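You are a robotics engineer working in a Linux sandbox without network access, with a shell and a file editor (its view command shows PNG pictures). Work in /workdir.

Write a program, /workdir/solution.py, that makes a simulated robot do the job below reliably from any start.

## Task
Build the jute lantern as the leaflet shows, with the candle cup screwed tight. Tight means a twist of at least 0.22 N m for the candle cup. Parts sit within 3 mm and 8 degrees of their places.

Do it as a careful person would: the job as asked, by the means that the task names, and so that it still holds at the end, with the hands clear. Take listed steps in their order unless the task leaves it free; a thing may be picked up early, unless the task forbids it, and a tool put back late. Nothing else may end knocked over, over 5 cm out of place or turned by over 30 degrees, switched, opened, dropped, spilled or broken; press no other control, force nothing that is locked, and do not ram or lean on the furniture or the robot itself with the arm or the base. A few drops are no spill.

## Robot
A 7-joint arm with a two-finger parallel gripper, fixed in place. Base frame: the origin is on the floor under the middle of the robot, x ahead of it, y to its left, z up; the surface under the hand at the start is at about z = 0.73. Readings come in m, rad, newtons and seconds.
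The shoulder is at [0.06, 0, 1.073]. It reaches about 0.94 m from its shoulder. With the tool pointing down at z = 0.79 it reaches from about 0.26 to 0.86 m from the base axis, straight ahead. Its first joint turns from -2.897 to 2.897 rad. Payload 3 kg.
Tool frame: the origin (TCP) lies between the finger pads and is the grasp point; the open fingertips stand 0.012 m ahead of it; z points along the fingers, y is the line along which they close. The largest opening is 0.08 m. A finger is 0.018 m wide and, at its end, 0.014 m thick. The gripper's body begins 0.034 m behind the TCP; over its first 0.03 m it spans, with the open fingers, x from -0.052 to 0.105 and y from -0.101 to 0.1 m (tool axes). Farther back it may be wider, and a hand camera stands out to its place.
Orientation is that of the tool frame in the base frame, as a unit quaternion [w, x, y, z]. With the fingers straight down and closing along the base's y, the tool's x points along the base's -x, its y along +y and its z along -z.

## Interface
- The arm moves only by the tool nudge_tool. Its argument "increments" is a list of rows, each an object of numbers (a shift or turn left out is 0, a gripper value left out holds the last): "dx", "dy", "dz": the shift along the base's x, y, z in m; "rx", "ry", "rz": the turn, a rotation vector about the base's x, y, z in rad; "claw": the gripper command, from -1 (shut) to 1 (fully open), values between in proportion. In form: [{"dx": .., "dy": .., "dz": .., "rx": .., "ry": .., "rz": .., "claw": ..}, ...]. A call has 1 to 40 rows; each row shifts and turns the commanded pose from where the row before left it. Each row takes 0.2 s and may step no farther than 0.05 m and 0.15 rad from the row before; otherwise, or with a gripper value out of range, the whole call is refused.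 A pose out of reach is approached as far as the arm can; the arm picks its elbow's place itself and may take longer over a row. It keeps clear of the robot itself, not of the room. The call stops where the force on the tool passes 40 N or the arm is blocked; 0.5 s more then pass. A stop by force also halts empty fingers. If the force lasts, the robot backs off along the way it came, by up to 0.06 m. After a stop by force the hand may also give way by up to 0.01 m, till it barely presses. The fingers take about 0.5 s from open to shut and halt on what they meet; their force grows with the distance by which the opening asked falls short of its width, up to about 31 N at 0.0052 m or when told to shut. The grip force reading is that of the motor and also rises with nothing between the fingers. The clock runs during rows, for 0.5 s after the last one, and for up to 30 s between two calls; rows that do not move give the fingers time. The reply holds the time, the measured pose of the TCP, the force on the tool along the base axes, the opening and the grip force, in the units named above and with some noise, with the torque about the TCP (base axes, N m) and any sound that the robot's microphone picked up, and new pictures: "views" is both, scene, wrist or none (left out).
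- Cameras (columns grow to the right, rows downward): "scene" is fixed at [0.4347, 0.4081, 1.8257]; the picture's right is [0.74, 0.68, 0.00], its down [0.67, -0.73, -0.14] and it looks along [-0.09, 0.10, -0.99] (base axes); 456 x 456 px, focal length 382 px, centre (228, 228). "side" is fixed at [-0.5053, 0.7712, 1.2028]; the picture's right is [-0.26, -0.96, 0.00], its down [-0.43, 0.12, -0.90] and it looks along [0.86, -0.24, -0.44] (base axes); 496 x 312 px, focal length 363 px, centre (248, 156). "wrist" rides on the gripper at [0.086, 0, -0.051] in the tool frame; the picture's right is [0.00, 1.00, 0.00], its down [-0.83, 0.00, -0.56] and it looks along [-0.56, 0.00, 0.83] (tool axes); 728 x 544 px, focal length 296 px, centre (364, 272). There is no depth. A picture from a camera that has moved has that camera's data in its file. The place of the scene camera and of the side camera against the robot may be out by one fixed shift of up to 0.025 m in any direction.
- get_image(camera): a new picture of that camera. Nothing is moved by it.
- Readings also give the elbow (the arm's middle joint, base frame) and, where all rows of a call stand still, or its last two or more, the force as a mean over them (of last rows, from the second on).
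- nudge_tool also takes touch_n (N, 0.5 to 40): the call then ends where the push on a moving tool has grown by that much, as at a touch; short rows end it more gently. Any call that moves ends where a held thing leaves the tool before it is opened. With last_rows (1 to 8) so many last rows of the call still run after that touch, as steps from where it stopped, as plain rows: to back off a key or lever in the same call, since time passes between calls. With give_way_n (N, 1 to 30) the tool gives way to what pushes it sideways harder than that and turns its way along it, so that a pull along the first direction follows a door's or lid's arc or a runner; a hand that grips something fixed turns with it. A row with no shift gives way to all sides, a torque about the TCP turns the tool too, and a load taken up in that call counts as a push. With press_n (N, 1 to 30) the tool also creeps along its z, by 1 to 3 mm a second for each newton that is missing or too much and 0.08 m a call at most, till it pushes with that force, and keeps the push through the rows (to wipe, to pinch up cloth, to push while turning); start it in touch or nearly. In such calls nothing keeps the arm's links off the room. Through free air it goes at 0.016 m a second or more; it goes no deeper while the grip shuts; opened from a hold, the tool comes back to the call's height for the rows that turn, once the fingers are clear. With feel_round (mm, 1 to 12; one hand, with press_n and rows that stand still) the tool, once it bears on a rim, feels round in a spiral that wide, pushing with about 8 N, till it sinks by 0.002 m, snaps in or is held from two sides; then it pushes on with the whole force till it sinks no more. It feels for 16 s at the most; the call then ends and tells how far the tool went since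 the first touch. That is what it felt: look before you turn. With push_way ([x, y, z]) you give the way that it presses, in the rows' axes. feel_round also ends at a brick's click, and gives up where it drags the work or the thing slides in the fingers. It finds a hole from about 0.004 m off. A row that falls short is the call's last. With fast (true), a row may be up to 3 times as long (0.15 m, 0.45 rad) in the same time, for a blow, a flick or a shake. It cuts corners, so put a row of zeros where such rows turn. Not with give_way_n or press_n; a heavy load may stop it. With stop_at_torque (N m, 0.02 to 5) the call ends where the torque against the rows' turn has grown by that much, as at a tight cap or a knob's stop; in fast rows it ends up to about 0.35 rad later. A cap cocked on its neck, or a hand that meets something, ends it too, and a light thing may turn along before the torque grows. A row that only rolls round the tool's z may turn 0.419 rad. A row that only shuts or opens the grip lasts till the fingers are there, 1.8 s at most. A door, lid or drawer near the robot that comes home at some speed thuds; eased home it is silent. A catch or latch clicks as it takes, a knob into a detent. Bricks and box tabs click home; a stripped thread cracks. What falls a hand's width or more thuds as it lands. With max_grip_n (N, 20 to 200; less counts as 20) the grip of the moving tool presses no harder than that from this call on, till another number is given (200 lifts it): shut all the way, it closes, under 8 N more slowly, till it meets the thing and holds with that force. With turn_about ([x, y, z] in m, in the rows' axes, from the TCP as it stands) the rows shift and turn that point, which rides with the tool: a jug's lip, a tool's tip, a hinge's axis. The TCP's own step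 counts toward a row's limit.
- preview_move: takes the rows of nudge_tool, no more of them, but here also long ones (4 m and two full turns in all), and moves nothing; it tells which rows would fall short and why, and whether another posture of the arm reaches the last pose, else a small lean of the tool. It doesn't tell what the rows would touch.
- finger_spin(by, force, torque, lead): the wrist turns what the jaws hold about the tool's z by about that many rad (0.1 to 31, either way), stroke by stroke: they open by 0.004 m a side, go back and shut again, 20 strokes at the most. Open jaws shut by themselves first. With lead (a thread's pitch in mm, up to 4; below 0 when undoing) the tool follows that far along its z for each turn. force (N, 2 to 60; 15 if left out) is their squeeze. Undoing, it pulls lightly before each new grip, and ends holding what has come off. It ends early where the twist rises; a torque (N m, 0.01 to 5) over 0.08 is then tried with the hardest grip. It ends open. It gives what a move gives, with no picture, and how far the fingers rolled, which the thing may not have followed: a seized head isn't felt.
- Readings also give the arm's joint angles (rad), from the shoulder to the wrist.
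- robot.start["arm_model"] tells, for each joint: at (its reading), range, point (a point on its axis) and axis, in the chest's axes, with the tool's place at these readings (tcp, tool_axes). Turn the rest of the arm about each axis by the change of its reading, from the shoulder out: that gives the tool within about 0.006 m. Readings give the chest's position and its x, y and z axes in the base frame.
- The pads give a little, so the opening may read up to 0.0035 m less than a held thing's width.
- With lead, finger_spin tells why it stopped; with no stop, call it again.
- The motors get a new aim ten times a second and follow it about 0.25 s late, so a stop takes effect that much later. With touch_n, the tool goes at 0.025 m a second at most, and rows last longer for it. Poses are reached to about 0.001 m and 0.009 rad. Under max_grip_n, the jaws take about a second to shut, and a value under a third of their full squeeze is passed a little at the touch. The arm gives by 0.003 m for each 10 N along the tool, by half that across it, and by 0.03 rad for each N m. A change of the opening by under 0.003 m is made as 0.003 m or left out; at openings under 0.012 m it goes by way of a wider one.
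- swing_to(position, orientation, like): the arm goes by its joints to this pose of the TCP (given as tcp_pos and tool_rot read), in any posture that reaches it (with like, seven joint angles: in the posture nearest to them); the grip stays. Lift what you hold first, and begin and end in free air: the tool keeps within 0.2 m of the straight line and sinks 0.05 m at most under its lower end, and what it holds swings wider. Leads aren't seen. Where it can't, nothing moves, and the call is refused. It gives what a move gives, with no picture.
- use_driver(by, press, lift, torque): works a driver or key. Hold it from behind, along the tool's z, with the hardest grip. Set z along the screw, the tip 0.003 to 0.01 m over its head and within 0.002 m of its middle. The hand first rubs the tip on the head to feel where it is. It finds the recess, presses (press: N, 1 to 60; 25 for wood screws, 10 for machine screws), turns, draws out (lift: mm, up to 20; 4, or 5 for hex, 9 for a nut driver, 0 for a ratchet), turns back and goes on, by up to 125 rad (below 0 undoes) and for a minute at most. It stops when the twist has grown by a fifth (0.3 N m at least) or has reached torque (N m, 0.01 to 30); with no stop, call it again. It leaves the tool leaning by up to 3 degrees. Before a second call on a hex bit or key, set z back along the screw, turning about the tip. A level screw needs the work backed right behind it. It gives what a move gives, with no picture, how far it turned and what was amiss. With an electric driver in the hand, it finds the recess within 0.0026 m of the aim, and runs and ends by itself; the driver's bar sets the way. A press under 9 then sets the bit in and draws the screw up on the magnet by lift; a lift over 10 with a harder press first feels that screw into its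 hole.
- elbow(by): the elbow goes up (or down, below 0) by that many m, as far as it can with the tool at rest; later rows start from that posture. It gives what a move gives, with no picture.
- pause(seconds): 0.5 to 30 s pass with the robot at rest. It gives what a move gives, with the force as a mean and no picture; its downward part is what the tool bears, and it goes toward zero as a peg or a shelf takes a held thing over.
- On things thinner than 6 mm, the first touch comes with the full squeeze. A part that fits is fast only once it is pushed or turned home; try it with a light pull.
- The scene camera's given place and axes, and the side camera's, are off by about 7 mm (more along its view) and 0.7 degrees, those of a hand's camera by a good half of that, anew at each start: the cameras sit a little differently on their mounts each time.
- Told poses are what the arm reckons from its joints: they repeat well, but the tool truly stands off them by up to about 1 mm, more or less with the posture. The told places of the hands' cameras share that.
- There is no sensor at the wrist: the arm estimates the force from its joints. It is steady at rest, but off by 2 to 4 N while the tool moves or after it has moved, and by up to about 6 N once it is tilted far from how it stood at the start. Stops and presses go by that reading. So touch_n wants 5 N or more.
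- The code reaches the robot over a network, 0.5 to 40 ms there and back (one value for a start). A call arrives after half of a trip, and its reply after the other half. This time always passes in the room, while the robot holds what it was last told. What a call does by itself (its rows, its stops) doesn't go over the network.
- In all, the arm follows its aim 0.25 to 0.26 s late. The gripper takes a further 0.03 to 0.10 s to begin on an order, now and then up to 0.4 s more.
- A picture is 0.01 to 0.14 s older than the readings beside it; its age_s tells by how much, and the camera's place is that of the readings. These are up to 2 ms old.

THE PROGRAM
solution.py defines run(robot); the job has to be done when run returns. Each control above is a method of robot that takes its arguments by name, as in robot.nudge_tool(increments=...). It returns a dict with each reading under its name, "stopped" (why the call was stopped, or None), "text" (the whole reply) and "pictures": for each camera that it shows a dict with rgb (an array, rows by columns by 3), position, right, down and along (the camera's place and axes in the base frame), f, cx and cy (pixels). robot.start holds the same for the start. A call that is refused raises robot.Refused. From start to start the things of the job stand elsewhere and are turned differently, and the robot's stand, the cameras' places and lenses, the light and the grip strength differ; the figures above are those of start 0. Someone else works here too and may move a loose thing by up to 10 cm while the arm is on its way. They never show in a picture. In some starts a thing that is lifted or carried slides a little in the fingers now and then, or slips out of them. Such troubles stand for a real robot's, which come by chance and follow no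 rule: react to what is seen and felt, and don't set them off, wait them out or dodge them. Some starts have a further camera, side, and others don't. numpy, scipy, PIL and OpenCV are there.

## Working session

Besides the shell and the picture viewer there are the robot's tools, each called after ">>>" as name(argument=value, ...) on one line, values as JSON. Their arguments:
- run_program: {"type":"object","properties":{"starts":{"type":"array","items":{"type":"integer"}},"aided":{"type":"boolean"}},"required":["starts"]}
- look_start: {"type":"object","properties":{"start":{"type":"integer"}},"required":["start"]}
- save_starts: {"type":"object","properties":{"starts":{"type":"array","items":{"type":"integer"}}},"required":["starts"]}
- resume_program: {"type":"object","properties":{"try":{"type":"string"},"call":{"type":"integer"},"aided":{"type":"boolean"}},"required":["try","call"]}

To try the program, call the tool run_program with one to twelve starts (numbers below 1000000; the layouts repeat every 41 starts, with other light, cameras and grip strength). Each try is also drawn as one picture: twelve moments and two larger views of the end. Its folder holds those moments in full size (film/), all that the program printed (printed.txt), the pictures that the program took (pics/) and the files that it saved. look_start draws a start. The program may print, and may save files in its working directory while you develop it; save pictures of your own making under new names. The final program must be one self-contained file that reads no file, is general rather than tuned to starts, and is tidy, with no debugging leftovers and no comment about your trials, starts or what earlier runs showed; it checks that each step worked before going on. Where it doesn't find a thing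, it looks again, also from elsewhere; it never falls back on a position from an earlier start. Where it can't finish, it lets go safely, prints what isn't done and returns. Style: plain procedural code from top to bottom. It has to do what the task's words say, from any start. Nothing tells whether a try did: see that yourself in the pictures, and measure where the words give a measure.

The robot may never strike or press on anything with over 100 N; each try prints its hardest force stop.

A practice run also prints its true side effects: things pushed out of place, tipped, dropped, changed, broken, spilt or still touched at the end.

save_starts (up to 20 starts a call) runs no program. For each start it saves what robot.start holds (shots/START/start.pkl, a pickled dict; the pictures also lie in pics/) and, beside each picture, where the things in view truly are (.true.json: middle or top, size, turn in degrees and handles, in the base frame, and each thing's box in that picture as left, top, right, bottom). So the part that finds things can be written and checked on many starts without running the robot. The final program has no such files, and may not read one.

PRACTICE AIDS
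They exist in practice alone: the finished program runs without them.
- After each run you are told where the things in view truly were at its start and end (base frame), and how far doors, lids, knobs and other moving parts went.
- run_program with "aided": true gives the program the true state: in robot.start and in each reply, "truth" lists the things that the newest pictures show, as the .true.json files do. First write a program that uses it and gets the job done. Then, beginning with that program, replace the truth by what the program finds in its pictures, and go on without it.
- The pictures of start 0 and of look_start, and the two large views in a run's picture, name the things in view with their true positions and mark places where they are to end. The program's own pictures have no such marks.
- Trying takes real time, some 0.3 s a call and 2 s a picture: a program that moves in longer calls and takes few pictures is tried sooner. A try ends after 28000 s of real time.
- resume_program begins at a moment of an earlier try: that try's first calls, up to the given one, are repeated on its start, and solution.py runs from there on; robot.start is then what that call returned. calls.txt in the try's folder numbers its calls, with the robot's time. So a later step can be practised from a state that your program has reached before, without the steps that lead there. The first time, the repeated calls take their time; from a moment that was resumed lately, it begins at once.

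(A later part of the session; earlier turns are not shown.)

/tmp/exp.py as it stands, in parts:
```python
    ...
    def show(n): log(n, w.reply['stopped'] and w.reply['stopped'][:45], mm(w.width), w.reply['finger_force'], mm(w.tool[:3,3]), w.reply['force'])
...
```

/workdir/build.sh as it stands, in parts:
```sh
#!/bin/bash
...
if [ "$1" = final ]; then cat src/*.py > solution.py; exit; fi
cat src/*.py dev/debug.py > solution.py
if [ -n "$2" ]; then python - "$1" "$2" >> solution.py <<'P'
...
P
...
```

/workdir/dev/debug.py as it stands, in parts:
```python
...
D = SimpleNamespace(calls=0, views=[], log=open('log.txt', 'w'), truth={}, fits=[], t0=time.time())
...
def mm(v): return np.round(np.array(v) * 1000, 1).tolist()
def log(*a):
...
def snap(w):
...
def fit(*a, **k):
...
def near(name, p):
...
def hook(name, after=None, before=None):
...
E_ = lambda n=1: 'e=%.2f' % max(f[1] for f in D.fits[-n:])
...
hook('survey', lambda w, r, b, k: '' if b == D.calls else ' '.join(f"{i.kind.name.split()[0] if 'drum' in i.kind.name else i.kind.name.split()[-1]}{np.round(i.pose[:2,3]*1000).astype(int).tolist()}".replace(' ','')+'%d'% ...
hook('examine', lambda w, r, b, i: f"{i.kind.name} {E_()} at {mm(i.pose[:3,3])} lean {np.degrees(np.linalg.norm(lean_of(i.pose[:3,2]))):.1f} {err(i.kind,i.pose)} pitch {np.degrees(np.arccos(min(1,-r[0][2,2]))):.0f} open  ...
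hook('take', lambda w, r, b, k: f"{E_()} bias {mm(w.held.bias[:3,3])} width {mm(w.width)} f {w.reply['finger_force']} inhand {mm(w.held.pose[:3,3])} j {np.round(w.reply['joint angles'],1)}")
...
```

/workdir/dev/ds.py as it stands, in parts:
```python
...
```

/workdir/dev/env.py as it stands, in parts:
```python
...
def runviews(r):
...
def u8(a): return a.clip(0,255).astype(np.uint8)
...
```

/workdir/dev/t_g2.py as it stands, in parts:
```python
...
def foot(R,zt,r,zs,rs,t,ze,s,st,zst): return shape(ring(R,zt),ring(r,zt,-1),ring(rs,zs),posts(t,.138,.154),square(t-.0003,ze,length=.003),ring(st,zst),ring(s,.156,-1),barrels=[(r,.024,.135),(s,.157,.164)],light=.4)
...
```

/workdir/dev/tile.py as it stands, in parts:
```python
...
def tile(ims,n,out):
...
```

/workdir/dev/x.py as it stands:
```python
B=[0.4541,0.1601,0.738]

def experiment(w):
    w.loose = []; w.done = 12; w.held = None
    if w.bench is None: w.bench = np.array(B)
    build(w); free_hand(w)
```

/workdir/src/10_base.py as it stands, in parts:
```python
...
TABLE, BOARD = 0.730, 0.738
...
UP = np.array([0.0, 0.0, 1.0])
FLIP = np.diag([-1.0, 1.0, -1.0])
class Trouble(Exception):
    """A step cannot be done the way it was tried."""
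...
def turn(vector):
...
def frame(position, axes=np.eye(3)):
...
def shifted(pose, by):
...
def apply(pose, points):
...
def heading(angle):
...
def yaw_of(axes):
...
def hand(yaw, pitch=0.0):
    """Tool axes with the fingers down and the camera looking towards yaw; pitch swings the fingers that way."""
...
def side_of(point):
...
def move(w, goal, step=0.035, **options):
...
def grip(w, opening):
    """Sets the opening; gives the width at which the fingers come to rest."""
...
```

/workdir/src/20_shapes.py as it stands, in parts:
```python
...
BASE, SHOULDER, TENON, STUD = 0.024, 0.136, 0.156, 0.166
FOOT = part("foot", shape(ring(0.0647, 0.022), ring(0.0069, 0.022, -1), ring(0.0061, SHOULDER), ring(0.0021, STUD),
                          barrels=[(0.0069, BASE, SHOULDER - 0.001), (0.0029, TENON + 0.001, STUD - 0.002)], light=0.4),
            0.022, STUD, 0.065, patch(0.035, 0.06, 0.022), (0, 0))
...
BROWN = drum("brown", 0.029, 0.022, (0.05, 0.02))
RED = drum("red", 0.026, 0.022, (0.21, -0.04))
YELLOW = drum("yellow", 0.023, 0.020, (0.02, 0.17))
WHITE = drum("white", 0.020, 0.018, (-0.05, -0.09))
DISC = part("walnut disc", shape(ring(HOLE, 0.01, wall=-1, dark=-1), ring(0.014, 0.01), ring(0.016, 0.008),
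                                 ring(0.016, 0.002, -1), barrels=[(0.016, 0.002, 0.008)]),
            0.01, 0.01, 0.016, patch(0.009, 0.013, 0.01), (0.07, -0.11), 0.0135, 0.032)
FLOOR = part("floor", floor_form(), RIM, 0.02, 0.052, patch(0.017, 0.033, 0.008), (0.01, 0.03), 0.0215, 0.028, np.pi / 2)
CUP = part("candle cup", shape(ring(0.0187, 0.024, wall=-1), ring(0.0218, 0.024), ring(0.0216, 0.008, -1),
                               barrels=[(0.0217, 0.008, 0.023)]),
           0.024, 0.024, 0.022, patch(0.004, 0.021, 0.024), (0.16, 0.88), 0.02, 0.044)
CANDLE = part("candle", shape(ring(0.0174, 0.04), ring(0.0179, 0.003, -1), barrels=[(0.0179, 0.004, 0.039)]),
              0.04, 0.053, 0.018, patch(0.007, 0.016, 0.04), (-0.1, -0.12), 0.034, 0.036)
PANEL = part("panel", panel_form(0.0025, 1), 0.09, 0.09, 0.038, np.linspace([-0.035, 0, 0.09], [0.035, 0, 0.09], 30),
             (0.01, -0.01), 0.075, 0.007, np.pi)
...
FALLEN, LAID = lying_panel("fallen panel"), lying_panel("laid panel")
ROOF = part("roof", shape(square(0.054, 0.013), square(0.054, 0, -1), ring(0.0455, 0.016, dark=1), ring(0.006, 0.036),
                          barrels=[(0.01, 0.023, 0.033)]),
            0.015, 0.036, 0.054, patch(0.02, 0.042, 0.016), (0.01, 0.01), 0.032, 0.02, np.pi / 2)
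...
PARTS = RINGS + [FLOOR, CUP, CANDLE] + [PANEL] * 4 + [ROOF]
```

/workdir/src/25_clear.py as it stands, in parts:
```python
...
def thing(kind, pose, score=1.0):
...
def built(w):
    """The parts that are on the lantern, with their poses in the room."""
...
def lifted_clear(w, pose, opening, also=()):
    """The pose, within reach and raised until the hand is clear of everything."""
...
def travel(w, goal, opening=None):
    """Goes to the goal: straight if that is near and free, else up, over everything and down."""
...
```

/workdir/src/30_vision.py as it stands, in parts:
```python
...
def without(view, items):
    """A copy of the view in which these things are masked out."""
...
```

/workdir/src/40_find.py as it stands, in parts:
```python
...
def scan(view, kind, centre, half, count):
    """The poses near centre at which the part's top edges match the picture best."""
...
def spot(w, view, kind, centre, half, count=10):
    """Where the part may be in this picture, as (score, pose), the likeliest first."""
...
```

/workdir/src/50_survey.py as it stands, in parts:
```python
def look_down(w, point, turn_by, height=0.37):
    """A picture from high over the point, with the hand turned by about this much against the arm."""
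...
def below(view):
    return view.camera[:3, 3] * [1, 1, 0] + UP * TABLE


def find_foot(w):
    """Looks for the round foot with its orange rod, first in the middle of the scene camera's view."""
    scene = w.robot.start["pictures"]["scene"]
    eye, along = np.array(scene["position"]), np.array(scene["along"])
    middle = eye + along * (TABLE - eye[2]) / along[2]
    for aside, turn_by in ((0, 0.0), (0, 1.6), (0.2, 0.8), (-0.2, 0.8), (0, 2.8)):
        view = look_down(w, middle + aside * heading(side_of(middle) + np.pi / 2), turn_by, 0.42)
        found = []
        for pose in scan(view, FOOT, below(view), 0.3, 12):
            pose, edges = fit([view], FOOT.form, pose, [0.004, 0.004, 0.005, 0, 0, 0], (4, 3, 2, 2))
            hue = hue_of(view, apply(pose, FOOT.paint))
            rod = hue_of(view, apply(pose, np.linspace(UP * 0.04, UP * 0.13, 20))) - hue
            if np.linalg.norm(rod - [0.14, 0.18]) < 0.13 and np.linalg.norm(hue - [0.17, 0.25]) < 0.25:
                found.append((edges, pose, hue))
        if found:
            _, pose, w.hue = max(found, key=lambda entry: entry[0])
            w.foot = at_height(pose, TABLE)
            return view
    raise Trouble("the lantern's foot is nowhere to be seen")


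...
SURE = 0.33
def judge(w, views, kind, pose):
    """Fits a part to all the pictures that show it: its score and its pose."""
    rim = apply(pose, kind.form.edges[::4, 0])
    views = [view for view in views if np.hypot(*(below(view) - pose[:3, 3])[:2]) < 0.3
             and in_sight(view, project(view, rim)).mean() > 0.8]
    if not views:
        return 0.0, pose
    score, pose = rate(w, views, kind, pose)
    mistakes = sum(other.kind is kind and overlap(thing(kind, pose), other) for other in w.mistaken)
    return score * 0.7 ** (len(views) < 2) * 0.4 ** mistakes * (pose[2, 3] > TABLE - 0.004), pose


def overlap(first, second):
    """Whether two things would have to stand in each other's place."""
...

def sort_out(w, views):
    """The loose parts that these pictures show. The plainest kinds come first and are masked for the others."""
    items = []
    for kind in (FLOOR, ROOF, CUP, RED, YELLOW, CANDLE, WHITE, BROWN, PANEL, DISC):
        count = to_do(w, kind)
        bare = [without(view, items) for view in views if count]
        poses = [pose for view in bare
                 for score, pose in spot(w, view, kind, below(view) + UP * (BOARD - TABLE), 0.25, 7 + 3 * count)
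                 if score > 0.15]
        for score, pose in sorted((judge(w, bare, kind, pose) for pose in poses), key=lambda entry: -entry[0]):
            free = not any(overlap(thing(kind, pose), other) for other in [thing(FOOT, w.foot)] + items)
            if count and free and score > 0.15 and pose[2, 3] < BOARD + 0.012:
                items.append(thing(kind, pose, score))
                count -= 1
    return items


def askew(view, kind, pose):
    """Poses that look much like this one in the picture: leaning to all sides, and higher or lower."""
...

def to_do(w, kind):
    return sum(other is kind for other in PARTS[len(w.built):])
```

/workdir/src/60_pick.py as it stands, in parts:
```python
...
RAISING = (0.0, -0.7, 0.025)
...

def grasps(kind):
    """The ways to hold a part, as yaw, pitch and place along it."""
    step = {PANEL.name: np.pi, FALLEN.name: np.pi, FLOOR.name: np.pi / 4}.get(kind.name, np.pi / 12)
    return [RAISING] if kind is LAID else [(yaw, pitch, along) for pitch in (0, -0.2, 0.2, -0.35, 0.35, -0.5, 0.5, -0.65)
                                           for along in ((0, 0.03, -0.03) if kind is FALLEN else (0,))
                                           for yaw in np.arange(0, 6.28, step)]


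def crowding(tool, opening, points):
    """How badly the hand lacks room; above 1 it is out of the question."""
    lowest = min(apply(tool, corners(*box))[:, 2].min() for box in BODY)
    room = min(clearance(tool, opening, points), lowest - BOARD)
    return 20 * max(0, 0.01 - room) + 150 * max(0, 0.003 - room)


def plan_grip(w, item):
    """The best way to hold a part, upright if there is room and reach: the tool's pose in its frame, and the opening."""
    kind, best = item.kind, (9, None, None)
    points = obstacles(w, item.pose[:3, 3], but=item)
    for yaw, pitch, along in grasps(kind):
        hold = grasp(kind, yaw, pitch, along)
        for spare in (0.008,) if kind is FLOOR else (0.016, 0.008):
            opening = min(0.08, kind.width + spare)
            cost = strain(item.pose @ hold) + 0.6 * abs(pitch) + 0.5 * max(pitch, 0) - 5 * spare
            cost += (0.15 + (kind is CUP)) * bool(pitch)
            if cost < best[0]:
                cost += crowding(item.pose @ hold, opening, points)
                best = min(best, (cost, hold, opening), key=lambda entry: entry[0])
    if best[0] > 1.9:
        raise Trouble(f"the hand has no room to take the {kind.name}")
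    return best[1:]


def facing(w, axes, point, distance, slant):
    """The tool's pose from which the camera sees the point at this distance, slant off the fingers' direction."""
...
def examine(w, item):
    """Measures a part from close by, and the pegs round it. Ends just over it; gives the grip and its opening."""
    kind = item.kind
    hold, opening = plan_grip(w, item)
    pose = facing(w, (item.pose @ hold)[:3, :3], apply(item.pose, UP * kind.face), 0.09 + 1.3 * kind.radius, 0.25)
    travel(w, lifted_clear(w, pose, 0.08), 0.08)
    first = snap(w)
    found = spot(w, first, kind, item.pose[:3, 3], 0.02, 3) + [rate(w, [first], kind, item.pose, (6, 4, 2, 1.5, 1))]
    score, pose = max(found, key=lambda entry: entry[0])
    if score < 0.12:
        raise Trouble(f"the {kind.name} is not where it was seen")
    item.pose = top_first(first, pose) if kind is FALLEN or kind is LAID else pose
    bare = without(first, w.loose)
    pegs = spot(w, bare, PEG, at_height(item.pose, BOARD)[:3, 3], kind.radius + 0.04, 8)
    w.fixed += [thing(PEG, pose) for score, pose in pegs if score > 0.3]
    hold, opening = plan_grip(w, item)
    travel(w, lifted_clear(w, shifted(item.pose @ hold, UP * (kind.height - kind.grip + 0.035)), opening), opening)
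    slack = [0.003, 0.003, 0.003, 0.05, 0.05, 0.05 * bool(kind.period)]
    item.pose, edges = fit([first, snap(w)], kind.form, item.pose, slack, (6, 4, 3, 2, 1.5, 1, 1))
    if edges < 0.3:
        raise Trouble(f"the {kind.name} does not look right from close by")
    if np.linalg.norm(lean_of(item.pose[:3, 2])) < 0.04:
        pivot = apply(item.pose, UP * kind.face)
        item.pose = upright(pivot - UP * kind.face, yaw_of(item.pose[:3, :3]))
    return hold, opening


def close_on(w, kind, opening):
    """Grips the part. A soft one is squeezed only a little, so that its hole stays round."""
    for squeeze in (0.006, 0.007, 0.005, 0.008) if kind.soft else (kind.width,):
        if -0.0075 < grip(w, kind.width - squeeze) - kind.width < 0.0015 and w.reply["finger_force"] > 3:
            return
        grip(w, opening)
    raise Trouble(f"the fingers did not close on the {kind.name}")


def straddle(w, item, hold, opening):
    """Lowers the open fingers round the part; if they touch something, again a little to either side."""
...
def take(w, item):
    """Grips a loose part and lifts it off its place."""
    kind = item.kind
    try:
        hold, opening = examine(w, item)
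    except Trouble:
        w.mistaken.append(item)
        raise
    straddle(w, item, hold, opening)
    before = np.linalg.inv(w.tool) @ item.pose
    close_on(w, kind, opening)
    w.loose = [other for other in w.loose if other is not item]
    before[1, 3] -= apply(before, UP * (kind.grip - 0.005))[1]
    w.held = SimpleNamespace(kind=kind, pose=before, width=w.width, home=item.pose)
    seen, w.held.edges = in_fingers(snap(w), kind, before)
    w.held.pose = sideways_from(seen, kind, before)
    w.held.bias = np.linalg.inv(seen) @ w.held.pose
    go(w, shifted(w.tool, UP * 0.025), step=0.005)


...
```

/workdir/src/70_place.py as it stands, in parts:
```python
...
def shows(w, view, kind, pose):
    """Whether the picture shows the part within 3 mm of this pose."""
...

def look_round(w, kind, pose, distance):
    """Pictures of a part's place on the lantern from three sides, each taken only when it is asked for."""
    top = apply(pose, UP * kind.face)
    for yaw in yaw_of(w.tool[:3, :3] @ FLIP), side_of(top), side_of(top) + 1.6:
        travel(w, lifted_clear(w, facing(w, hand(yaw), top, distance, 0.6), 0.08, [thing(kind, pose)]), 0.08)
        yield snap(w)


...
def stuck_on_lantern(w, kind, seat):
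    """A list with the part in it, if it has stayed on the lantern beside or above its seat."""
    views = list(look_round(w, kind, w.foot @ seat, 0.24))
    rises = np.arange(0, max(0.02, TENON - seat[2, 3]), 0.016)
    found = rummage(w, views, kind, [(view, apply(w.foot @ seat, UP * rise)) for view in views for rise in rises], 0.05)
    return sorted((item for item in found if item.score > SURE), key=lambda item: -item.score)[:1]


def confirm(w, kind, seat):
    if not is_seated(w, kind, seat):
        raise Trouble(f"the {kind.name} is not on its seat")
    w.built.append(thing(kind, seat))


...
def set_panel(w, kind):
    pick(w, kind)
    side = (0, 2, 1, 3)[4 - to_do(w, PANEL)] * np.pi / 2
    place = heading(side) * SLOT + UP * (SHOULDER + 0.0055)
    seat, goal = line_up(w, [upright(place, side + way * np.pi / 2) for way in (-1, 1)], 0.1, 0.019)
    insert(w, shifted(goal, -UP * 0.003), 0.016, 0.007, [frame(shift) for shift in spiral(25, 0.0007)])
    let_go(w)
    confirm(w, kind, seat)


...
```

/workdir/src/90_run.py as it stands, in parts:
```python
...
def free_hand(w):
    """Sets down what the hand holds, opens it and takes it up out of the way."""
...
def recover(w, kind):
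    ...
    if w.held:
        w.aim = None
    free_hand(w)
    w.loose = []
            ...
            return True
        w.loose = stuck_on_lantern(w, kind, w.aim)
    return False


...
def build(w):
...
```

```bash
cd /workdir && python - <<'E'
def sub(f,a,b):
    s=open('src/'+f).read(); assert s.count(a)==1,(f,a,s.count(a)); open('src/'+f,'w').write(s.replace(a,b))
s=open('src/50_survey.py').read(); i=s.index('def sort_out'); j=s.index('def to_do')
s=s[:i]+'''def askew(view, kind, pose, rises):
    """Poses that look much like this one in the picture: leaning to all sides, and higher or lower."""
    top = apply(pose, UP * kind.face)
    sight = view.camera[:3, 3] - top
    leans = [np.zeros(3)] + [0.2 * heading(k * np.pi / 3) for k in range(6)]
    return [frame(top + sight * rise / sight[2], pose[:3, :3] @ turn(lean)) @ frame(-UP * kind.face)
            for rise in rises for lean in leans]


def rummage(w, views, kind, least, places=None):
    """A slow search for a part that may lean or rest on something, on the boards or near the given places.

    Gives a list that holds the likeliest find, if that has the least score.
    """
    def unbuilt(pose):
        return not any(item.kind is kind and np.linalg.norm(item.pose[:3, 3] - pose[:3, 3]) < 0.02 for item in built(w))

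    leads = [(score, view, pose) for view in views for place in places or [below(view)]
             for score, pose in spot(w, view, kind, place, 0.05 if places else 0.25, 20) if unbuilt(pose)]
    found = [judge(w, views, kind, guess) for _, view, pose in sorted(leads, key=lambda lead: -lead[0])[:8]
             for guess in askew(view, kind, pose, (-0.008, 0, 0.008, 0.016))]
    found.sort(key=lambda entry: -entry[0])
    return [thing(kind, pose, score) for score, pose in found if score > least and unbuilt(pose)][:1]


def sort_out(w, views):
    """The loose parts that these pictures show. The plainest kinds come first and are masked for the others."""
    items = rummage(w, views, FALLEN, 0.42) if PARTS[len(w.built)] is PANEL else []
    for kind in (FLOOR, ROOF, CUP, RED, YELLOW, CANDLE, WHITE, BROWN, PANEL, DISC):
        count = sum(other is kind for other in PARTS[len(w.built):])
        bare = [without(view, items) for view in views if count]
        poses = [pose for view in bare for score, pose in spot(w, view, kind, below(view), 0.25, 7 + 3 * count)
                 if score > 0.15]
        for score, pose in sorted((judge(w, bare, kind, pose) for pose in poses), key=lambda entry: -entry[0]):
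            free = not any(overlap(thing(kind, pose), other) for other in [thing(FOOT, w.foot)] + items)
            if count and free and score > 0.15 and pose[2, 3] < BOARD + 0.012:
                items.append(thing(kind, pose, score))
                count -= 1
    return items


def survey(w, wanted):
    """Gives a loose part of this kind. Until it is sure of one, it looks over both boards, then farther round."""
    def sure():
        return [item for kind in [wanted] + [FALLEN] * (wanted is PANEL) for item in w.loose
                if item.kind is kind and item.score > SURE]

    along, views = np.cross(UP, w.depth), []
    for stops in (((-0.38, 0, 0.8), (-0.25, 0, 2.4), (0.25, 0, 0.8), (0.38, 0, 2.4)),
                  ((0.3, 0.08, 2.9), (0.3, -0.1, 0), (0, -0.1, 1.6), (-0.3, -0.1, 0), (-0.3, 0.08, 2.9)),
                  ((-0.55, 0, 1.6), (0, 0.08, 2.9), (0.55, 0, 1.6))):
        if not sure():
            for aside, back, turn_by in stops:
                view = look_down(w, w.foot[:3, 3] + aside * along + back * w.depth, turn_by)
                views.append(without(view, built(w)))
            w.loose = sort_out(w, views)
    if sure():
        return sure()[0]
    w.loose = [item for item in w.loose if item.kind is not wanted]
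    for item in rummage(w, [without(view, [item for item in w.loose if item.score > SURE]) for view in views], wanted, 0.15):
        return item
    w.mistaken = []
    raise Trouble(f"no {wanted.name} is to be seen")
'''
s=s.replace("return view.camera[:3, 3] * [1, 1, 0] + UP * TABLE","return view.camera[:3, 3] * [1, 1, 0] + UP * BOARD")
s=s.replace("scan(view, FOOT, below(view), 0.3, 12)","scan(view, FOOT, below(view) + UP * (TABLE - BOARD), 0.3, 12)")
open('src/50_survey.py','w').write(s)
sub('70_place.py','''    found = rummage(w, views, kind, [(view, apply(w.foot @ seat, UP * rise)) for view in views for rise in rises], 0.05)
    return sorted((item for item in found if item.score > SURE), key=lambda item: -item.score)[:1]
''','''    return rummage(w, views, kind, SURE, [apply(w.foot @ seat, UP * rise) for rise in rises])
''')
sub('70_place.py','''(0, 2, 1, 3)[4 - to_do(w, PANEL)]''','''(0, 2, 1, 3)[sum(item.kind is PANEL for item in w.built)]''')
sub('60_pick.py','''    item.pose, edges = fit([first, snap(w)], kind.form, item.pose, slack, (6, 4, 3, 2, 1.5, 1, 1))
''','''    views = [first, snap(w)]
    fits = [fit(views, kind.form, guess, slack, (6, 4, 3, 2, 1.5, 1, 1)) for guess in askew(first, kind, item.pose, [0])]
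    item.pose, edges = max(fits, key=lambda entry: entry[1] + 0.04 * (entry is fits[0]))
''')
sub('60_pick.py','''        if -0.0075 < grip(w, kind.width - squeeze) - kind.width < 0.0015 and w.reply["finger_force"] > 3:
''','''        short = kind.width - grip(w, kind.width - squeeze)
        if -0.0015 < short < min(0.0075, kind.width / 2) and w.reply["finger_force"] > 3:
''')
sub('60_pick.py','''        hold, opening = examine(w, item)
    except Trouble:
        w.mistaken.append(item)
        raise
    straddle(w, item, hold, opening)
    before = np.linalg.inv(w.tool) @ item.pose
    close_on(w, kind, opening)
''','''        hold, opening = examine(w, item)
        straddle(w, item, hold, opening)
        before = np.linalg.inv(w.tool) @ item.pose
        close_on(w, kind, opening)
    except Trouble:
        w.mistaken.append(item)
        raise
''')
s=open('dev/debug.py').read()
s=s.replace("""f"{i.kind.name} {E_()} at""","""f"{i.kind.name} {E_(7)} at""")
open('dev/debug.py','w').write(s)
E
grep -n "to_do" src/*.py
cat dev/inject.py - > dev/x.py <<'E'
def experiment(w):
    D.w = w; w.bench = np.array([0.5614,-0.0104,0.7376]); w.done = 12
    D.drop = 21
    build(w); free_hand(w)
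E
c=$(grep "===== 12" runs/033_start12/log.txt | head -1 | sed 's/\[\([0-9]*\).*/\1/'); echo $c; ./build.sh runs/033_start12 $c dev/x.py
```

```text
159
```

```bash
cd /workdir && python - <<'E'
def sub(f,a,b):
    s=open('src/'+f).read(); assert s.count(a)==1,(f,a,s.count(a)); open('src/'+f,'w').write(s.replace(a,b))
sub('50_survey.py','''    mistakes = sum(other.kind is kind and overlap(thing(kind, pose), other) for other in w.mistaken)
    return score * 0.7 ** (len(views) < 2) * 0.4 ** mistakes * (pose[2, 3] > TABLE - 0.004), pose
''','''    return thing(kind, pose, score * 0.7 ** (len(views) < 2) * (pose[2, 3] > TABLE - 0.004))


def trust(w, item):
    """A find's score, lowered for each time that the hand has gone to that place in vain."""
    return item.score * 0.4 ** sum(other.kind is item.kind and overlap(item, other) for other in w.mistaken)
''')
sub('50_survey.py','''        return 0.0, pose
''','''        return thing(kind, pose, 0.0)
''')
sub('50_survey.py','''show it: its score and its pose."""''','''show it, and scores the find."""''')
sub('50_survey.py','''    found.sort(key=lambda entry: -entry[0])
    return [thing(kind, pose, score) for score, pose in found if score > least and unbuilt(pose)][:1]
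''','''    return sorted((item for item in found if item.score > least and unbuilt(item.pose)), key=lambda item: -trust(w, item))[:1]
''')
sub('50_survey.py','''        for score, pose in sorted((judge(w, bare, kind, pose) for pose in poses), key=lambda entry: -entry[0]):
            free = not any(overlap(thing(kind, pose), other) for other in [thing(FOOT, w.foot)] + items)
            if count and free and score > 0.15 and pose[2, 3] < BOARD + 0.012:
                items.append(thing(kind, pose, score))
''','''        for item in sorted((judge(w, bare, kind, pose) for pose in poses), key=lambda item: -trust(w, item)):
            free = not any(overlap(item, other) for other in [thing(FOOT, w.foot)] + items)
            if count and free and item.score > 0.15 and item.pose[2, 3] < BOARD + 0.012:
                items.append(thing(kind, item.pose, trust(w, item)))
''')
sub('50_survey.py','''    w.mistaken = []
''','')
E
./build.sh runs/033_start12 159 dev/x.py; python -c "compile(open('solution.py').read(),'s','exec')"
```

```text
(no output)
```

>>> resume_program(try="033_start12", call=159, aided=true)

```text
start 12: the program ran to its end; ended at 663 s after 191 calls; force stops 0; side effects: none; picture: runs/036_start12/film.png
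truly, at the start (base frame, m): wound drum middle [0.66, 0.392, 0.749], turned -30.0 degrees; walnut disc middle [0.52, 0.515, 0.743], turned -114.0 degrees; wound drum middle [0.556, 0.582, 0.749], turned 2.0 degrees; walnut disc middle [0.584, 0.485, 0.743], turned -28.0 degrees; wound drum middle [0.473, 0.591, 0.748], turned -114.0 degrees; walnut disc middle [0.5, 0.342, 0.743], turned -105.0 degrees; wound drum middle [0.558, 0.399, 0.747], turned -16.0 degrees; slotted lantern floor middle [0.562, -0.01, 0.748], turned -115.0 degrees; battery candle middle [0.57, -0.243, 0.764], turned 146.0 degrees; wound shade panel middle [0.676, -0.059, 0.783], turned -94.0 degrees; wound shade panel middle [0.726, -0.063, 0.783], turned -94.0 degrees; wound shade panel middle [0.666, -0.199, 0.783], turned -94.0 degrees; wound shade panel middle [0.716, -0.203, 0.783], turned -94.0 degrees; lantern roof middle [0.46, -0.172, 0.756], turned -100.0 degrees; candle cup middle [0.605, -0.125, 0.75], turned -173.0 degrees; shade board middle [0.586, -0.123, 0.739], turned -94.0 degrees
truly, at the end (base frame, m): wound drum middle [0.66, 0.392, 0.749], turned -30.0 degrees; walnut disc middle [0.52, 0.515, 0.743], turned -114.0 degrees; wound drum middle [0.556, 0.582, 0.749], turned 2.0 degrees; walnut disc middle [0.584, 0.485, 0.743], turned -28.0 degrees; wound drum middle [0.473, 0.591, 0.748], turned -114.0 degrees; walnut disc middle [0.5, 0.342, 0.743], turned -105.0 degrees; wound drum middle [0.558, 0.399, 0.747], turned -16.0 degrees; slotted lantern floor middle [0.614, 0.17, 0.874], turned -102.0 degrees; battery candle middle [0.615, 0.171, 0.924], turned -158.0 degrees; wound shade panel middle [0.686, 0.123, 0.775], turned -99.0 degrees; wound shade panel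 middle [0.726, -0.063, 0.783], turned -94.0 degrees; wound shade panel middle [0.666, -0.199, 0.783], turned -94.0 degrees; wound shade panel middle [0.716, -0.203, 0.783], turned -94.0 degrees; lantern roof middle [0.46, -0.172, 0.756], turned -100.0 degrees; candle cup middle [0.614, 0.17, 0.898], turned -91.0 degrees; lantern foot middle [0.614, 0.17, 0.813], turned -96.0 degrees
Setback: the panel slipped out of the fingers.
Setback: the fingers did not close on the panel.
Setback: the panel does not look right from close by.
Setback: the panel is not where it was seen.
Setback: the panel does not look right from close by.
Setback: the fingers did not close on the panel.
Setback: the panel does not look right from close by.
Setback: the panel does not look right from close by.
```

```bash
cd /workdir && cut -c1-200 runs/036_start12/log.txt | grep -v "TROUBLE in take\|find_lantern_again\|=====\|  stop" | head -40; python - <<'E'
exec(open('dev/env.py').read())
V=runviews('036_start12')
I=[i for i,v in enumerate(V) if v and v.by=='examine'][2:8]
print(I)
ims=[]
for i in I:
    v=V[i]; ims.append(cv2.resize(u8(v.rgb[:480,44:684]*1.1),(480,360)))
tile(ims,3,'v/a.png')
E
```

```text
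[164 v2] examine panel e=0.49 at [676.6, -59.4, 738.2] lean 0.0 err [0.6, -0.4, 0.2] yaw 0.2 pitch 0 open 0.015 wrist 0.8 room 11.5
[170 v3] take e=0.74 bias [-0.3, 0.0, -0.0] width 5.2 f 42.8 inhand [0.3, -0.4, 75.0] j [-0.2  0.5  0.1  1.9 -0.1  0.7 -1.5]
[171 v3] INJECT panel row 5 [676.6, -59.4, 1048.4]
[172 v3] HEARD thud
[183 v7] is_seated False panel views 3 like 0.70 e=0.22 off [-0.3, 0.2, 0.2] err [-30.1, 37.8, 141.5] yaw -3.1 t=408 real=356
[191 v10] rummage panel 0.51@[663.6, 140.8, 864.2] lean 10 .
[195 v12] examine panel e=0.40 at [663.0, 133.0, 866.1] lean 2.5 err [-21.0, 9.8, 136.0] yaw -2.6 pitch 0 open 0.023 wrist 0.4 room 13.300000190734863
[199 v12] grip to 0.0 width 0.0 f 33.0 F [0.0, 0.3, 0.0]
[211 v16] is_seated False panel views 3 like 0.66 e=0.22 off [-0.5, -0.1, -0.3] err [-30.0, 37.8, 141.5] yaw -3.1 t=452 real=395
[219 v19] rummage panel 0.37@[595.8, 164.7, 889.7] lean 11 .
[225 v21] TROUBLE in examine the panel does not look right from close by last fit 0.25
[237 v25] is_seated False panel views 3 like 0.68 e=0.23 off [-0.3, 0.7, 0.8] err [-30.0, 37.8, 141.5] yaw -3.1 t=492 real=432
[245 v28] rummage panel 0.52@[683.5, 140.2, 864.2] lean 12 .
[247 v29] TROUBLE in examine the panel is not where it was seen last fit 0.2
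[258 v33] is_seated False panel views 3 like 0.67 e=0.25 off [-0.4, 0.2, 0.4] err [-30.2, 37.7, 141.5] yaw -3.1 t=524 real=463
[266 v36] rummage panel 0.36@[595.1, 164.8, 890.3] lean 12 .
[271 v38] TROUBLE in examine the panel does not look right from close by last fit 0.25
[282 v42] is_seated False panel views 3 like 0.70 e=0.21 off [-0.5, 0.1, -0.2] err [-30.2, 37.8, 141.5] yaw -3.1 t=559 real=496
[290 v45] rummage panel 0.34@[656.9, 107.2, 905.0] lean 12 .
[294 v47] examine panel e=0.34 at [657.8, 109.9, 903.6] lean 11.0 err [-19.7, -13.6, 172.7] yaw -4.0 pitch 0 open 0.023 wrist 0.4 room 20.0
[298 v47] grip to 0.0 width 0.0 f 29.6 F [0.9, -0.2, -0.1]
[310 v51] is_seated False panel views 3 like 0.66 e=0.23 off [-0.2, 0.4, 0.2] err [-29.9, 37.9, 141.5] yaw -3.1 t=602 real=534
[318 v54] rummage panel 0.35@[602.8, 164.3, 879.9] lean 10 .
[323 v56] TROUBLE in examine the panel does not look right from close by last fit 0.24
[334 v60] is_seated False panel views 3 like 0.67 e=0.21 off [-0.2, 0.3, 0.2] err [-30.0, 37.7, 141.5] yaw -3.1 t=638 real=569
[342 v63] rummage panel 0.36@[612.2, 160.8, 888.2] lean 1 .
[348 v65] TROUBLE in examine the panel does not look right from close by last fit 0.22
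[11, 12, 20, 21, 29, 37]
```

View /workdir/v/a.png

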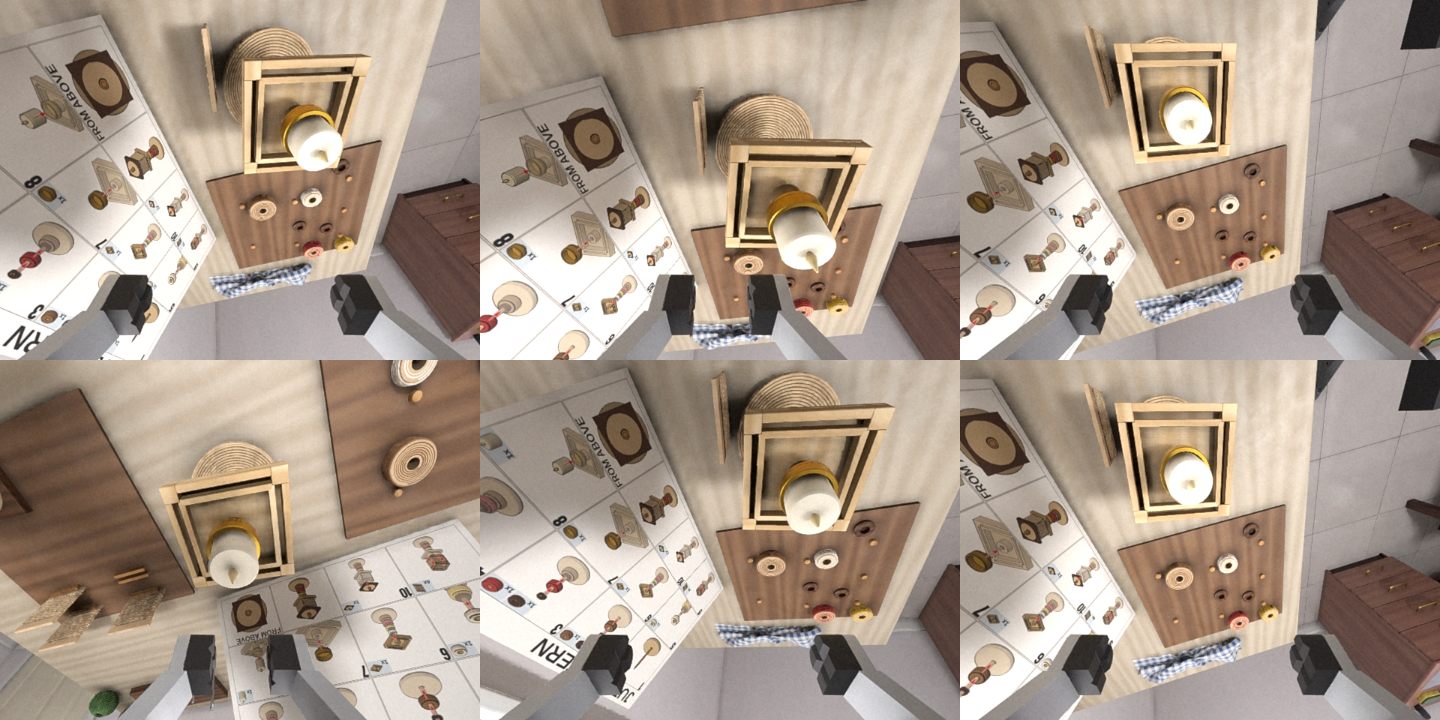

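```bash
cd /workdir && python - <<'E'
def sub(f,a,b):
    s=open('src/'+f).read(); assert s.count(a)==1,(f,a,s.count(a)); open('src/'+f,'w').write(s.replace(a,b))
s=open('src/70_place.py').read(); i=s.index('def look_round'); j=s.index('def confirm')
s=s[:i]+'''def look_at(w, kind, pose, yaw, distance):
    """A picture of a part's place on the lantern, with the camera looking towards yaw."""
    top = apply(pose, UP * kind.face)
    travel(w, lifted_clear(w, facing(w, hand(yaw), top, distance, 0.6), 0.08, [thing(kind, pose)]), 0.08)
    return snap(w)


def is_seated(w, kind, seat):
    """Looks, from up to three sides, whether the part is on its seat."""
    pose, side = w.foot @ seat, side_of(w.foot[:3, 3])
    return any(shows(w, look_at(w, kind, pose, yaw, 0.17), kind, pose)
               for yaw in (yaw_of(w.tool[:3, :3] @ FLIP), side, side + 1.6))


def stuck_on_lantern(w, kind, seat):
    """A list with the part in it, if it has stayed on the lantern beside or above its seat."""
    pose, side = w.foot @ seat, side_of(w.foot[:3, 3])
    views = [look_at(w, kind, pose, side + turn_by, 0.22) for turn_by in (2.0, 1.0, 0.0, -1.0)]
    places = [apply(pose, UP * rise) for rise in np.arange(0, max(0.02, TENON - seat[2, 3]), 0.016)]
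    return [item for item in rummage(w, views, kind, 0.42, places) if all(shows(w, view, kind, item.pose) for view in views)]


'''+s[j:]
open('src/70_place.py','w').write(s)
sub('90_run.py','''        w.loose = stuck_on_lantern(w, kind, w.aim)
''','''        w.loose = stuck_on_lantern(w, kind, w.aim)
        w.aim = w.aim if w.loose else None
''')
s=open('src/60_pick.py').read(); i=s.index('def grasps'); j=s.index('def crowding')
s=s[:i]+'''def grasps(kind):
    """The ways to hold a part, as yaw, pitch and place along it."""
    if kind is LAID:
        return [RAISING]
    flat = kind is PANEL or kind is FALLEN
    yaws = np.arange(0, 6.28, np.pi if flat else np.pi / 4 if kind is FLOOR else np.pi / 12)
    return [(yaw, pitch, along) for along in ((0, 0.025, -0.025) if flat else (0,))
            for pitch in (0, -0.2, 0.2, -0.35, 0.35, -0.5, 0.5, -0.65) for yaw in yaws]


'''+s[j:]
s=s.replace("cost += (0.15 + (kind is CUP)) * bool(pitch)","cost += (0.15 + (kind is CUP)) * bool(pitch) + 0.4 * (kind is PANEL and along != 0)")
open('src/60_pick.py','w').write(s)
s=open('dev/debug.py').read()
s+="hook('stuck_on_lantern', lambda w, r, b, *a: f'{len(r)} .')\n"
open('dev/debug.py','w').write(s)
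E
./build.sh runs/033_start12 159 dev/x.py
```

```text
(no output)
```

>>> resume_program(try="033_start12", call=159, aided=true)

```text
start 12: the program ran to its end; ended at 1170 s after 349 calls; force stops 0; side effects: none; picture: runs/037_start12/film.png
truly, at the start (base frame, m): wound drum middle [0.66, 0.392, 0.749], turned -30.0 degrees; walnut disc middle [0.52, 0.515, 0.743], turned -114.0 degrees; wound drum middle [0.556, 0.582, 0.749], turned 2.0 degrees; walnut disc middle [0.584, 0.485, 0.743], turned -28.0 degrees; wound drum middle [0.473, 0.591, 0.748], turned -114.0 degrees; walnut disc middle [0.5, 0.342, 0.743], turned -105.0 degrees; wound drum middle [0.558, 0.399, 0.747], turned -16.0 degrees; slotted lantern floor middle [0.562, -0.01, 0.748], turned -115.0 degrees; battery candle middle [0.57, -0.243, 0.764], turned 146.0 degrees; wound shade panel middle [0.676, -0.059, 0.783], turned -94.0 degrees; wound shade panel middle [0.726, -0.063, 0.783], turned -94.0 degrees; wound shade panel middle [0.666, -0.199, 0.783], turned -94.0 degrees; wound shade panel middle [0.716, -0.203, 0.783], turned -94.0 degrees; lantern roof middle [0.46, -0.172, 0.756], turned -100.0 degrees; candle cup middle [0.605, -0.125, 0.75], turned -173.0 degrees; shade board middle [0.586, -0.123, 0.739], turned -94.0 degrees
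truly, at the end (base frame, m): wound drum middle [0.66, 0.392, 0.749], turned -30.0 degrees; walnut disc middle [0.52, 0.515, 0.743], turned -114.0 degrees; wound drum middle [0.556, 0.582, 0.749], turned 2.0 degrees; walnut disc middle [0.584, 0.485, 0.743], turned -28.0 degrees; wound drum middle [0.473, 0.591, 0.748], turned -114.0 degrees; walnut disc middle [0.5, 0.342, 0.743], turned -105.0 degrees; wound drum middle [0.558, 0.399, 0.747], turned -16.0 degrees; slotted lantern floor middle [0.614, 0.17, 0.874], turned -102.0 degrees; battery candle middle [0.615, 0.171, 0.924], turned -158.0 degrees; wound shade panel middle [0.62, 0.056, 0.739], turned -14.0 degrees; wound shade panel middle [0.623, 0.212, 0.915], turned 168.0 degrees; wound shade panel middle [0.654, 0.161, 0.915], turned -102.0 degrees; wound shade panel middle [0.572, 0.18, 0.915], turned -102.0 degrees; lantern roof middle [0.457, -0.172, 0.756], turned -98.0 degrees; candle cup middle [0.614, 0.17, 0.898], turned -91.0 degrees; lantern foot middle [0.614, 0.17, 0.813], turned -96.0 degrees
Setback: the panel slipped out of the fingers.
Setback: the fingers did not close on the fallen panel.
Setback: the fingers did not close on the fallen panel.
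Setback: the arm met something on its way.
Setback: the fingers did not close on the fallen panel.
Setback: the fingers did not close on the fallen panel.
Setback: the fingers did not close on the fallen panel.
Setback: the fingers did not close on the fallen panel.
Setback: the fingers did not close on the fallen panel.
```

```bash
cd /workdir && cut -c1-170 runs/037_start12/log.txt | grep -v "TROUBLE in take\|find_lantern_again\|=====\|  stop\|locate\|check_grip\|insert calls 2\|swing" | head -50
```

```text
[164 v2] examine panel e=0.58 at [676.4, -59.3, 737.9] lean 0.0 err [0.4, -0.3, -0.1] yaw -0.4 pitch 0 open 0.015 wrist 0.8 room 11.899999618530273
[170 v3] take e=0.79 bias [0.2, -0.0, 0.3] width 5.2 f 42.7 inhand [-0.9, -0.8, 75.3] j [-0.2  0.5  0.1  2.  -0.1  0.7 -1.5]
[171 v3] INJECT panel row 5 [675.8, -58.7, 1049.0]
[172 v3] HEARD thud
[183 v7] is_seated False panel views 3 like 0.36 e=0.26 off [-0.5, 0.4, -0.0] err [33.8, 112.9, 177.5] yaw -86.1 t=408 real=32
[191 v11] rummage panel  .
[191 v11] stuck_on_lantern 0 .
[203 v15] rummage fallen panel 0.75@[622.2, 48.0, 734.9] lean 8 .
[203 v15] survey panel[622,48]74 roof[460,-171]58 panel[665,-200]75 panel[715,-202]69 panel[727,-63]69 panel[481,567]21
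[208 v17] examine panel e=0.62 at [665.7, -198.9, 737.7] lean 0.0 err [-0.3, 0.1, -0.3] yaw -0.4 pitch 0 open 0.015 wrist 1.0 room 11.5
[214 v18] take e=0.73 bias [-0.4, 0.0, -0.1] width 5.2 f 43.4 inhand [0.1, -0.1, 75.3] j [-0.6  0.6  0.3  1.9 -0.3  0.7 -1.6]
[228 v21] is_seated True panel views 1 like 0.96 e=0.49 off [0.2, 0.6, 0.6] err [-1.1, -0.9, -0.5] yaw -1.0 t=508 real=144
[233 v23] examine panel e=0.47 at [715.6, -202.6, 737.9] lean 0.0 err [-0.4, 0.4, -0.1] yaw -0.6 pitch 0 open 0.023 wrist 1.0 room 20.0
[239 v24] take e=0.66 bias [-0.3, -0.0, 0.1] width 5.2 f 42.8 inhand [-0.0, 0.6, 74.9] j [-0.6  0.7  0.3  1.6 -0.3  0.8 -1.6]
[253 v27] is_seated True panel views 1 like 0.98 e=0.54 off [0.3, -0.1, 0.0] err [-0.4, 0.7, -0.5] yaw 0.4 t=548 real=188
[258 v29] examine panel e=0.54 at [726.2, -62.8, 737.4] lean 0.0 err [0.2, 0.2, -0.6] yaw -0.4 pitch 0 open 0.023 wrist 0.8 room 20.0
[264 v30] take e=0.68 bias [-0.0, -0.0, -0.3] width 5.2 f 42.8 inhand [-0.1, 0.0, 74.7] j [-0.4  0.7  0.4  1.7 -0.3  0.8 -1.4]
[278 v33] is_seated True panel views 1 like 0.98 e=0.59 off [-0.3, -1.2, 0.1] err [-0.3, 0.5, -0.2] yaw 0.3 t=587 real=235
[285 v35] examine fallen panel e=0.72 at [622.1, 47.3, 735.3] lean 7.9 err [0.1, -0.2, -0.2] yaw -90.0 pitch 0 open 0.080 wrist 0.4 room 3.5999999046325684
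[289 v35] grip to 0.0 width 60.8 f 39.2 F [-0.9, -0.3, 3.4]
[308 v40] rummage fallen panel 0.78@[621.8, 50.2, 735.3] lean 7 .
[308 v40] survey panel[622,50]77 roof[460,-172]58 panel[704,-84]28
[315 v42] examine fallen panel e=0.70 at [621.5, 49.9, 735.1] lean 7.5 err [-0.5, 0.3, -0.5] yaw 89.9 pitch 0 open 0.080 wrist 0.4 room 1.899999976158142
[319 v42] grip to 0.0 width 60.8 f 40.2 F [0.3, 0.7, 3.1]
[340 v47] rummage fallen panel 0.78@[622.5, 51.0, 735.4] lean 7 .
[340 v47] survey panel[622,51]77 roof[460,-172]58 panel[704,-85]26
[347 v49] examine fallen panel e=0.73 at [622.1, 51.2, 735.0] lean 7.5 err [0.1, 0.7, -0.6] yaw -89.8 pitch 11 open 0.080 wrist 0.4 room 8.899999618530273
[368 v54] rummage fallen panel 0.78@[622.5, 51.6, 735.1] lean 7 .
[368 v54] survey panel[622,52]78 roof[460,-171]60 panel[653,-218]29
[375 v56] examine fallen panel e=0.71 at [622.2, 51.0, 734.7] lean 7.4 err [0.2, 0.5, -0.8] yaw -89.9 pitch 11 open 0.080 wrist 0.4 room 20.0
[379 v56] grip to 0.0 width 60.4 f 41.7 F [-0.7, -0.1, 3.3]
[398 v61] rummage fallen panel 0.77@[622.8, 53.2, 734.7] lean 7 .
[398 v61] survey panel[623,53]77 roof[461,-172]59 panel[706,-86]27
[405 v63] examine fallen panel e=0.71 at [622.5, 52.7, 734.4] lean 7.2 err [-0.5, 0.2, -1.1] yaw 89.5 pitch 11 open 0.080 wrist 0.4 room 11.300000190734863
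[409 v63] grip to 0.0 width 60.4 f 40.7 F [0.5, 0.2, 2.6]
[428 v68] rummage fallen panel 0.78@[621.9, 55.2, 734.1] lean 7 .
[428 v68] survey panel[622,55]78 roof[459,-172]57 panel[656,-220]28
[435 v70] examine fallen panel e=0.70 at [621.5, 54.2, 734.7] lean 7.2 err [-0.5, -0.4, -0.8] yaw 89.4 pitch 11 open 0.080 wrist 0.4 room 20.0
[439 v70] grip to 0.0 width 60.8 f 39.5 F [-0.8, 0.0, 2.8]
[463 v76] rummage fallen panel 0.77@[621.8, 55.3, 735.1] lean 7 .
[463 v76] survey panel[622,55]76 roof[459,-171]59 panel[653,-217]28
[470 v78] examine fallen panel e=0.75 at [621.5, 54.8, 734.6] lean 7.1 err [-0.5, 0.3, -0.9] yaw -89.9 pitch 11 open 0.080 wrist 0.5 room 20.0
[474 v78] grip to 0.0 width 60.4 f 41.9 F [0.8, -0.5, 3.5]
[493 v83] rummage fallen panel 0.77@[621.3, 56.1, 733.9] lean 7 .
[493 v83] survey panel[621,56]77 roof[459,-171]54 panel[703,-84]26
[500 v85] examine fallen panel e=0.73 at [621.0, 55.3, 734.6] lean 7.1 err [0.1, 0.7, -0.9] yaw 89.8 pitch 11 open 0.080 wrist 0.5 room 13.199999809265137
[504 v85] grip to 0.0 width 60.4 f 41.1 F [0.4, -1.0, 3.2]
```

```bash
cd /workdir && cat > dev/x.py <<'E'

def experiment(w):
    item = survey(w, PANEL); hold, opening = examine(w, item); straddle(w, item, hold, opening); snap(w)
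    log('hold', mm(hold[:3, 3]), 'tool in part', mm((np.linalg.inv(item.pose) @ w.tool)[:3, 3]))
    for o in (0.076, 0.072, 0.068, 0.064, 0.060, 0.05):
        grip(w, o); log('asked', o, 'width', w.width, w.reply['finger_force'], w.reply['force']); snap(w)
    move(w, shifted(w.tool, UP * 0.04), 0.005); snap(w); log('lifted', w.width, w.reply['finger_force'], near('panel', w.tool[:3, 3]))
E
grep "=====" runs/037_start12/log.txt | sed -n 4,6p; ./build.sh runs/037_start12 278 dev/x.py
```

```text
[253 v27] ===== 14 panel
[278 v33] ===== 15 panel
[296 v36] ===== 15 panel
```

>>> resume_program(try="037_start12", call=278, aided=true)

```text
start 12: the program ran to its end; ended at 620 s after 27 calls; force stops 0; side effects: jl panel0 is still touched; picture: runs/038_start12/film.png
truly, at the start (base frame, m): wound drum middle [0.66, 0.392, 0.749], turned -30.0 degrees; walnut disc middle [0.52, 0.515, 0.743], turned -114.0 degrees; wound drum middle [0.556, 0.582, 0.749], turned 2.0 degrees; walnut disc middle [0.584, 0.485, 0.743], turned -28.0 degrees; wound drum middle [0.473, 0.591, 0.748], turned -114.0 degrees; walnut disc middle [0.5, 0.342, 0.743], turned -105.0 degrees; wound drum middle [0.558, 0.399, 0.747], turned -16.0 degrees; slotted lantern floor middle [0.562, -0.01, 0.748], turned -115.0 degrees; battery candle middle [0.57, -0.243, 0.764], turned 146.0 degrees; wound shade panel middle [0.676, -0.059, 0.783], turned -94.0 degrees; wound shade panel middle [0.726, -0.063, 0.783], turned -94.0 degrees; wound shade panel middle [0.666, -0.199, 0.783], turned -94.0 degrees; wound shade panel middle [0.716, -0.203, 0.783], turned -94.0 degrees; lantern roof middle [0.46, -0.172, 0.756], turned -100.0 degrees; candle cup middle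 [0.605, -0.125, 0.75], turned -173.0 degrees; shade board middle [0.586, -0.123, 0.739], turned -94.0 degrees
truly, at the end (base frame, m): wound drum middle [0.66, 0.392, 0.749], turned -30.0 degrees; walnut disc middle [0.52, 0.515, 0.743], turned -114.0 degrees; wound drum middle [0.556, 0.582, 0.749], turned 2.0 degrees; walnut disc middle [0.584, 0.485, 0.743], turned -28.0 degrees; wound drum middle [0.473, 0.591, 0.748], turned -114.0 degrees; walnut disc middle [0.5, 0.342, 0.743], turned -105.0 degrees; wound drum middle [0.558, 0.399, 0.747], turned -16.0 degrees; slotted lantern floor middle [0.614, 0.17, 0.874], turned -101.0 degrees; battery candle middle [0.615, 0.171, 0.924], turned -158.0 degrees; wound shade panel middle [0.623, 0.05, 0.778], turned -16.0 degrees; wound shade panel middle [0.622, 0.212, 0.915], turned 169.0 degrees; wound shade panel middle [0.654, 0.163, 0.915], turned -101.0 degrees; wound shade panel middle [0.572, 0.178, 0.915], turned -101.0 degrees; lantern roof middle [0.461, -0.172, 0.756], turned -100.0 degrees; candle cup middle [0.614, 0.17, 0.898], turned -91.0 degrees; lantern foot middle [0.614, 0.17, 0.813], turned -96.0 degrees
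```

```bash
cd /workdir && cut -c1-230 runs/038_start12/log.txt; python - <<'E'
exec(open('dev/env.py').read())
V=runviews('038_start12')
ims=[cv2.resize(u8(v.rgb[200:480,154:574]*1.15),(540,360),interpolation=cv2.INTER_CUBIC) for v in [V[-8],V[-6],V[-5],V[-4],V[-2],V[-1]]]
tile(ims,3,'v/a.png')
E
```

```text
[285 v2] examine fallen panel e=0.73 at [622.2, 47.4, 735.1] lean 7.9 err [0.2, -0.1, -0.4] yaw -90.0 pitch 0 open 0.080 wrist 0.4 room 3.5999999046325684
[289 v3] hold [25.0, 0.0, 12.0] tool in part [24.9, -0.2, 13.3]
[290 v3] asked 0.076 width 0.076 0.2 [0.3, 0.5, 2.7]
[292 v4] asked 0.072 width 0.0708 3.1 [-0.7, 2.3, 3.1]
[294 v5]   stop stopped in row 3: the held thing left the tool; the commande [0.6151, 0.0256, 0.7515] [0.3, 0.5, 2.4] 0.068
[295 v5] asked 0.068 width 0.0684 3.0 [-0.8, 0.3, -0.1]
[297 v6]   stop stopped in row 3: the held thing left the tool; the commande [0.6149, 0.0256, 0.7519] [-0.2, 0.2, -0.7] 0.0664
[298 v6] asked 0.064 width 0.0652 11.6 [-0.2, 0.4, -0.4]
[300 v7] asked 0.06 width 0.0628 19.4 [-0.2, 0.2, -0.8]
[302 v8] asked 0.05 width 0.0604 40.4 [-0.3, 0.3, -0.6]
[305 v10] lifted 0.0604 40.4 {'name': 'wound shade panel', 'centre': [0.623, 0.05, 0.778], 'size': [0.076, 0.007, 0.09], 'yaw': -16.0, 'tilt': 83, 'foot_top_z': [0.768, 0.788]}
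```

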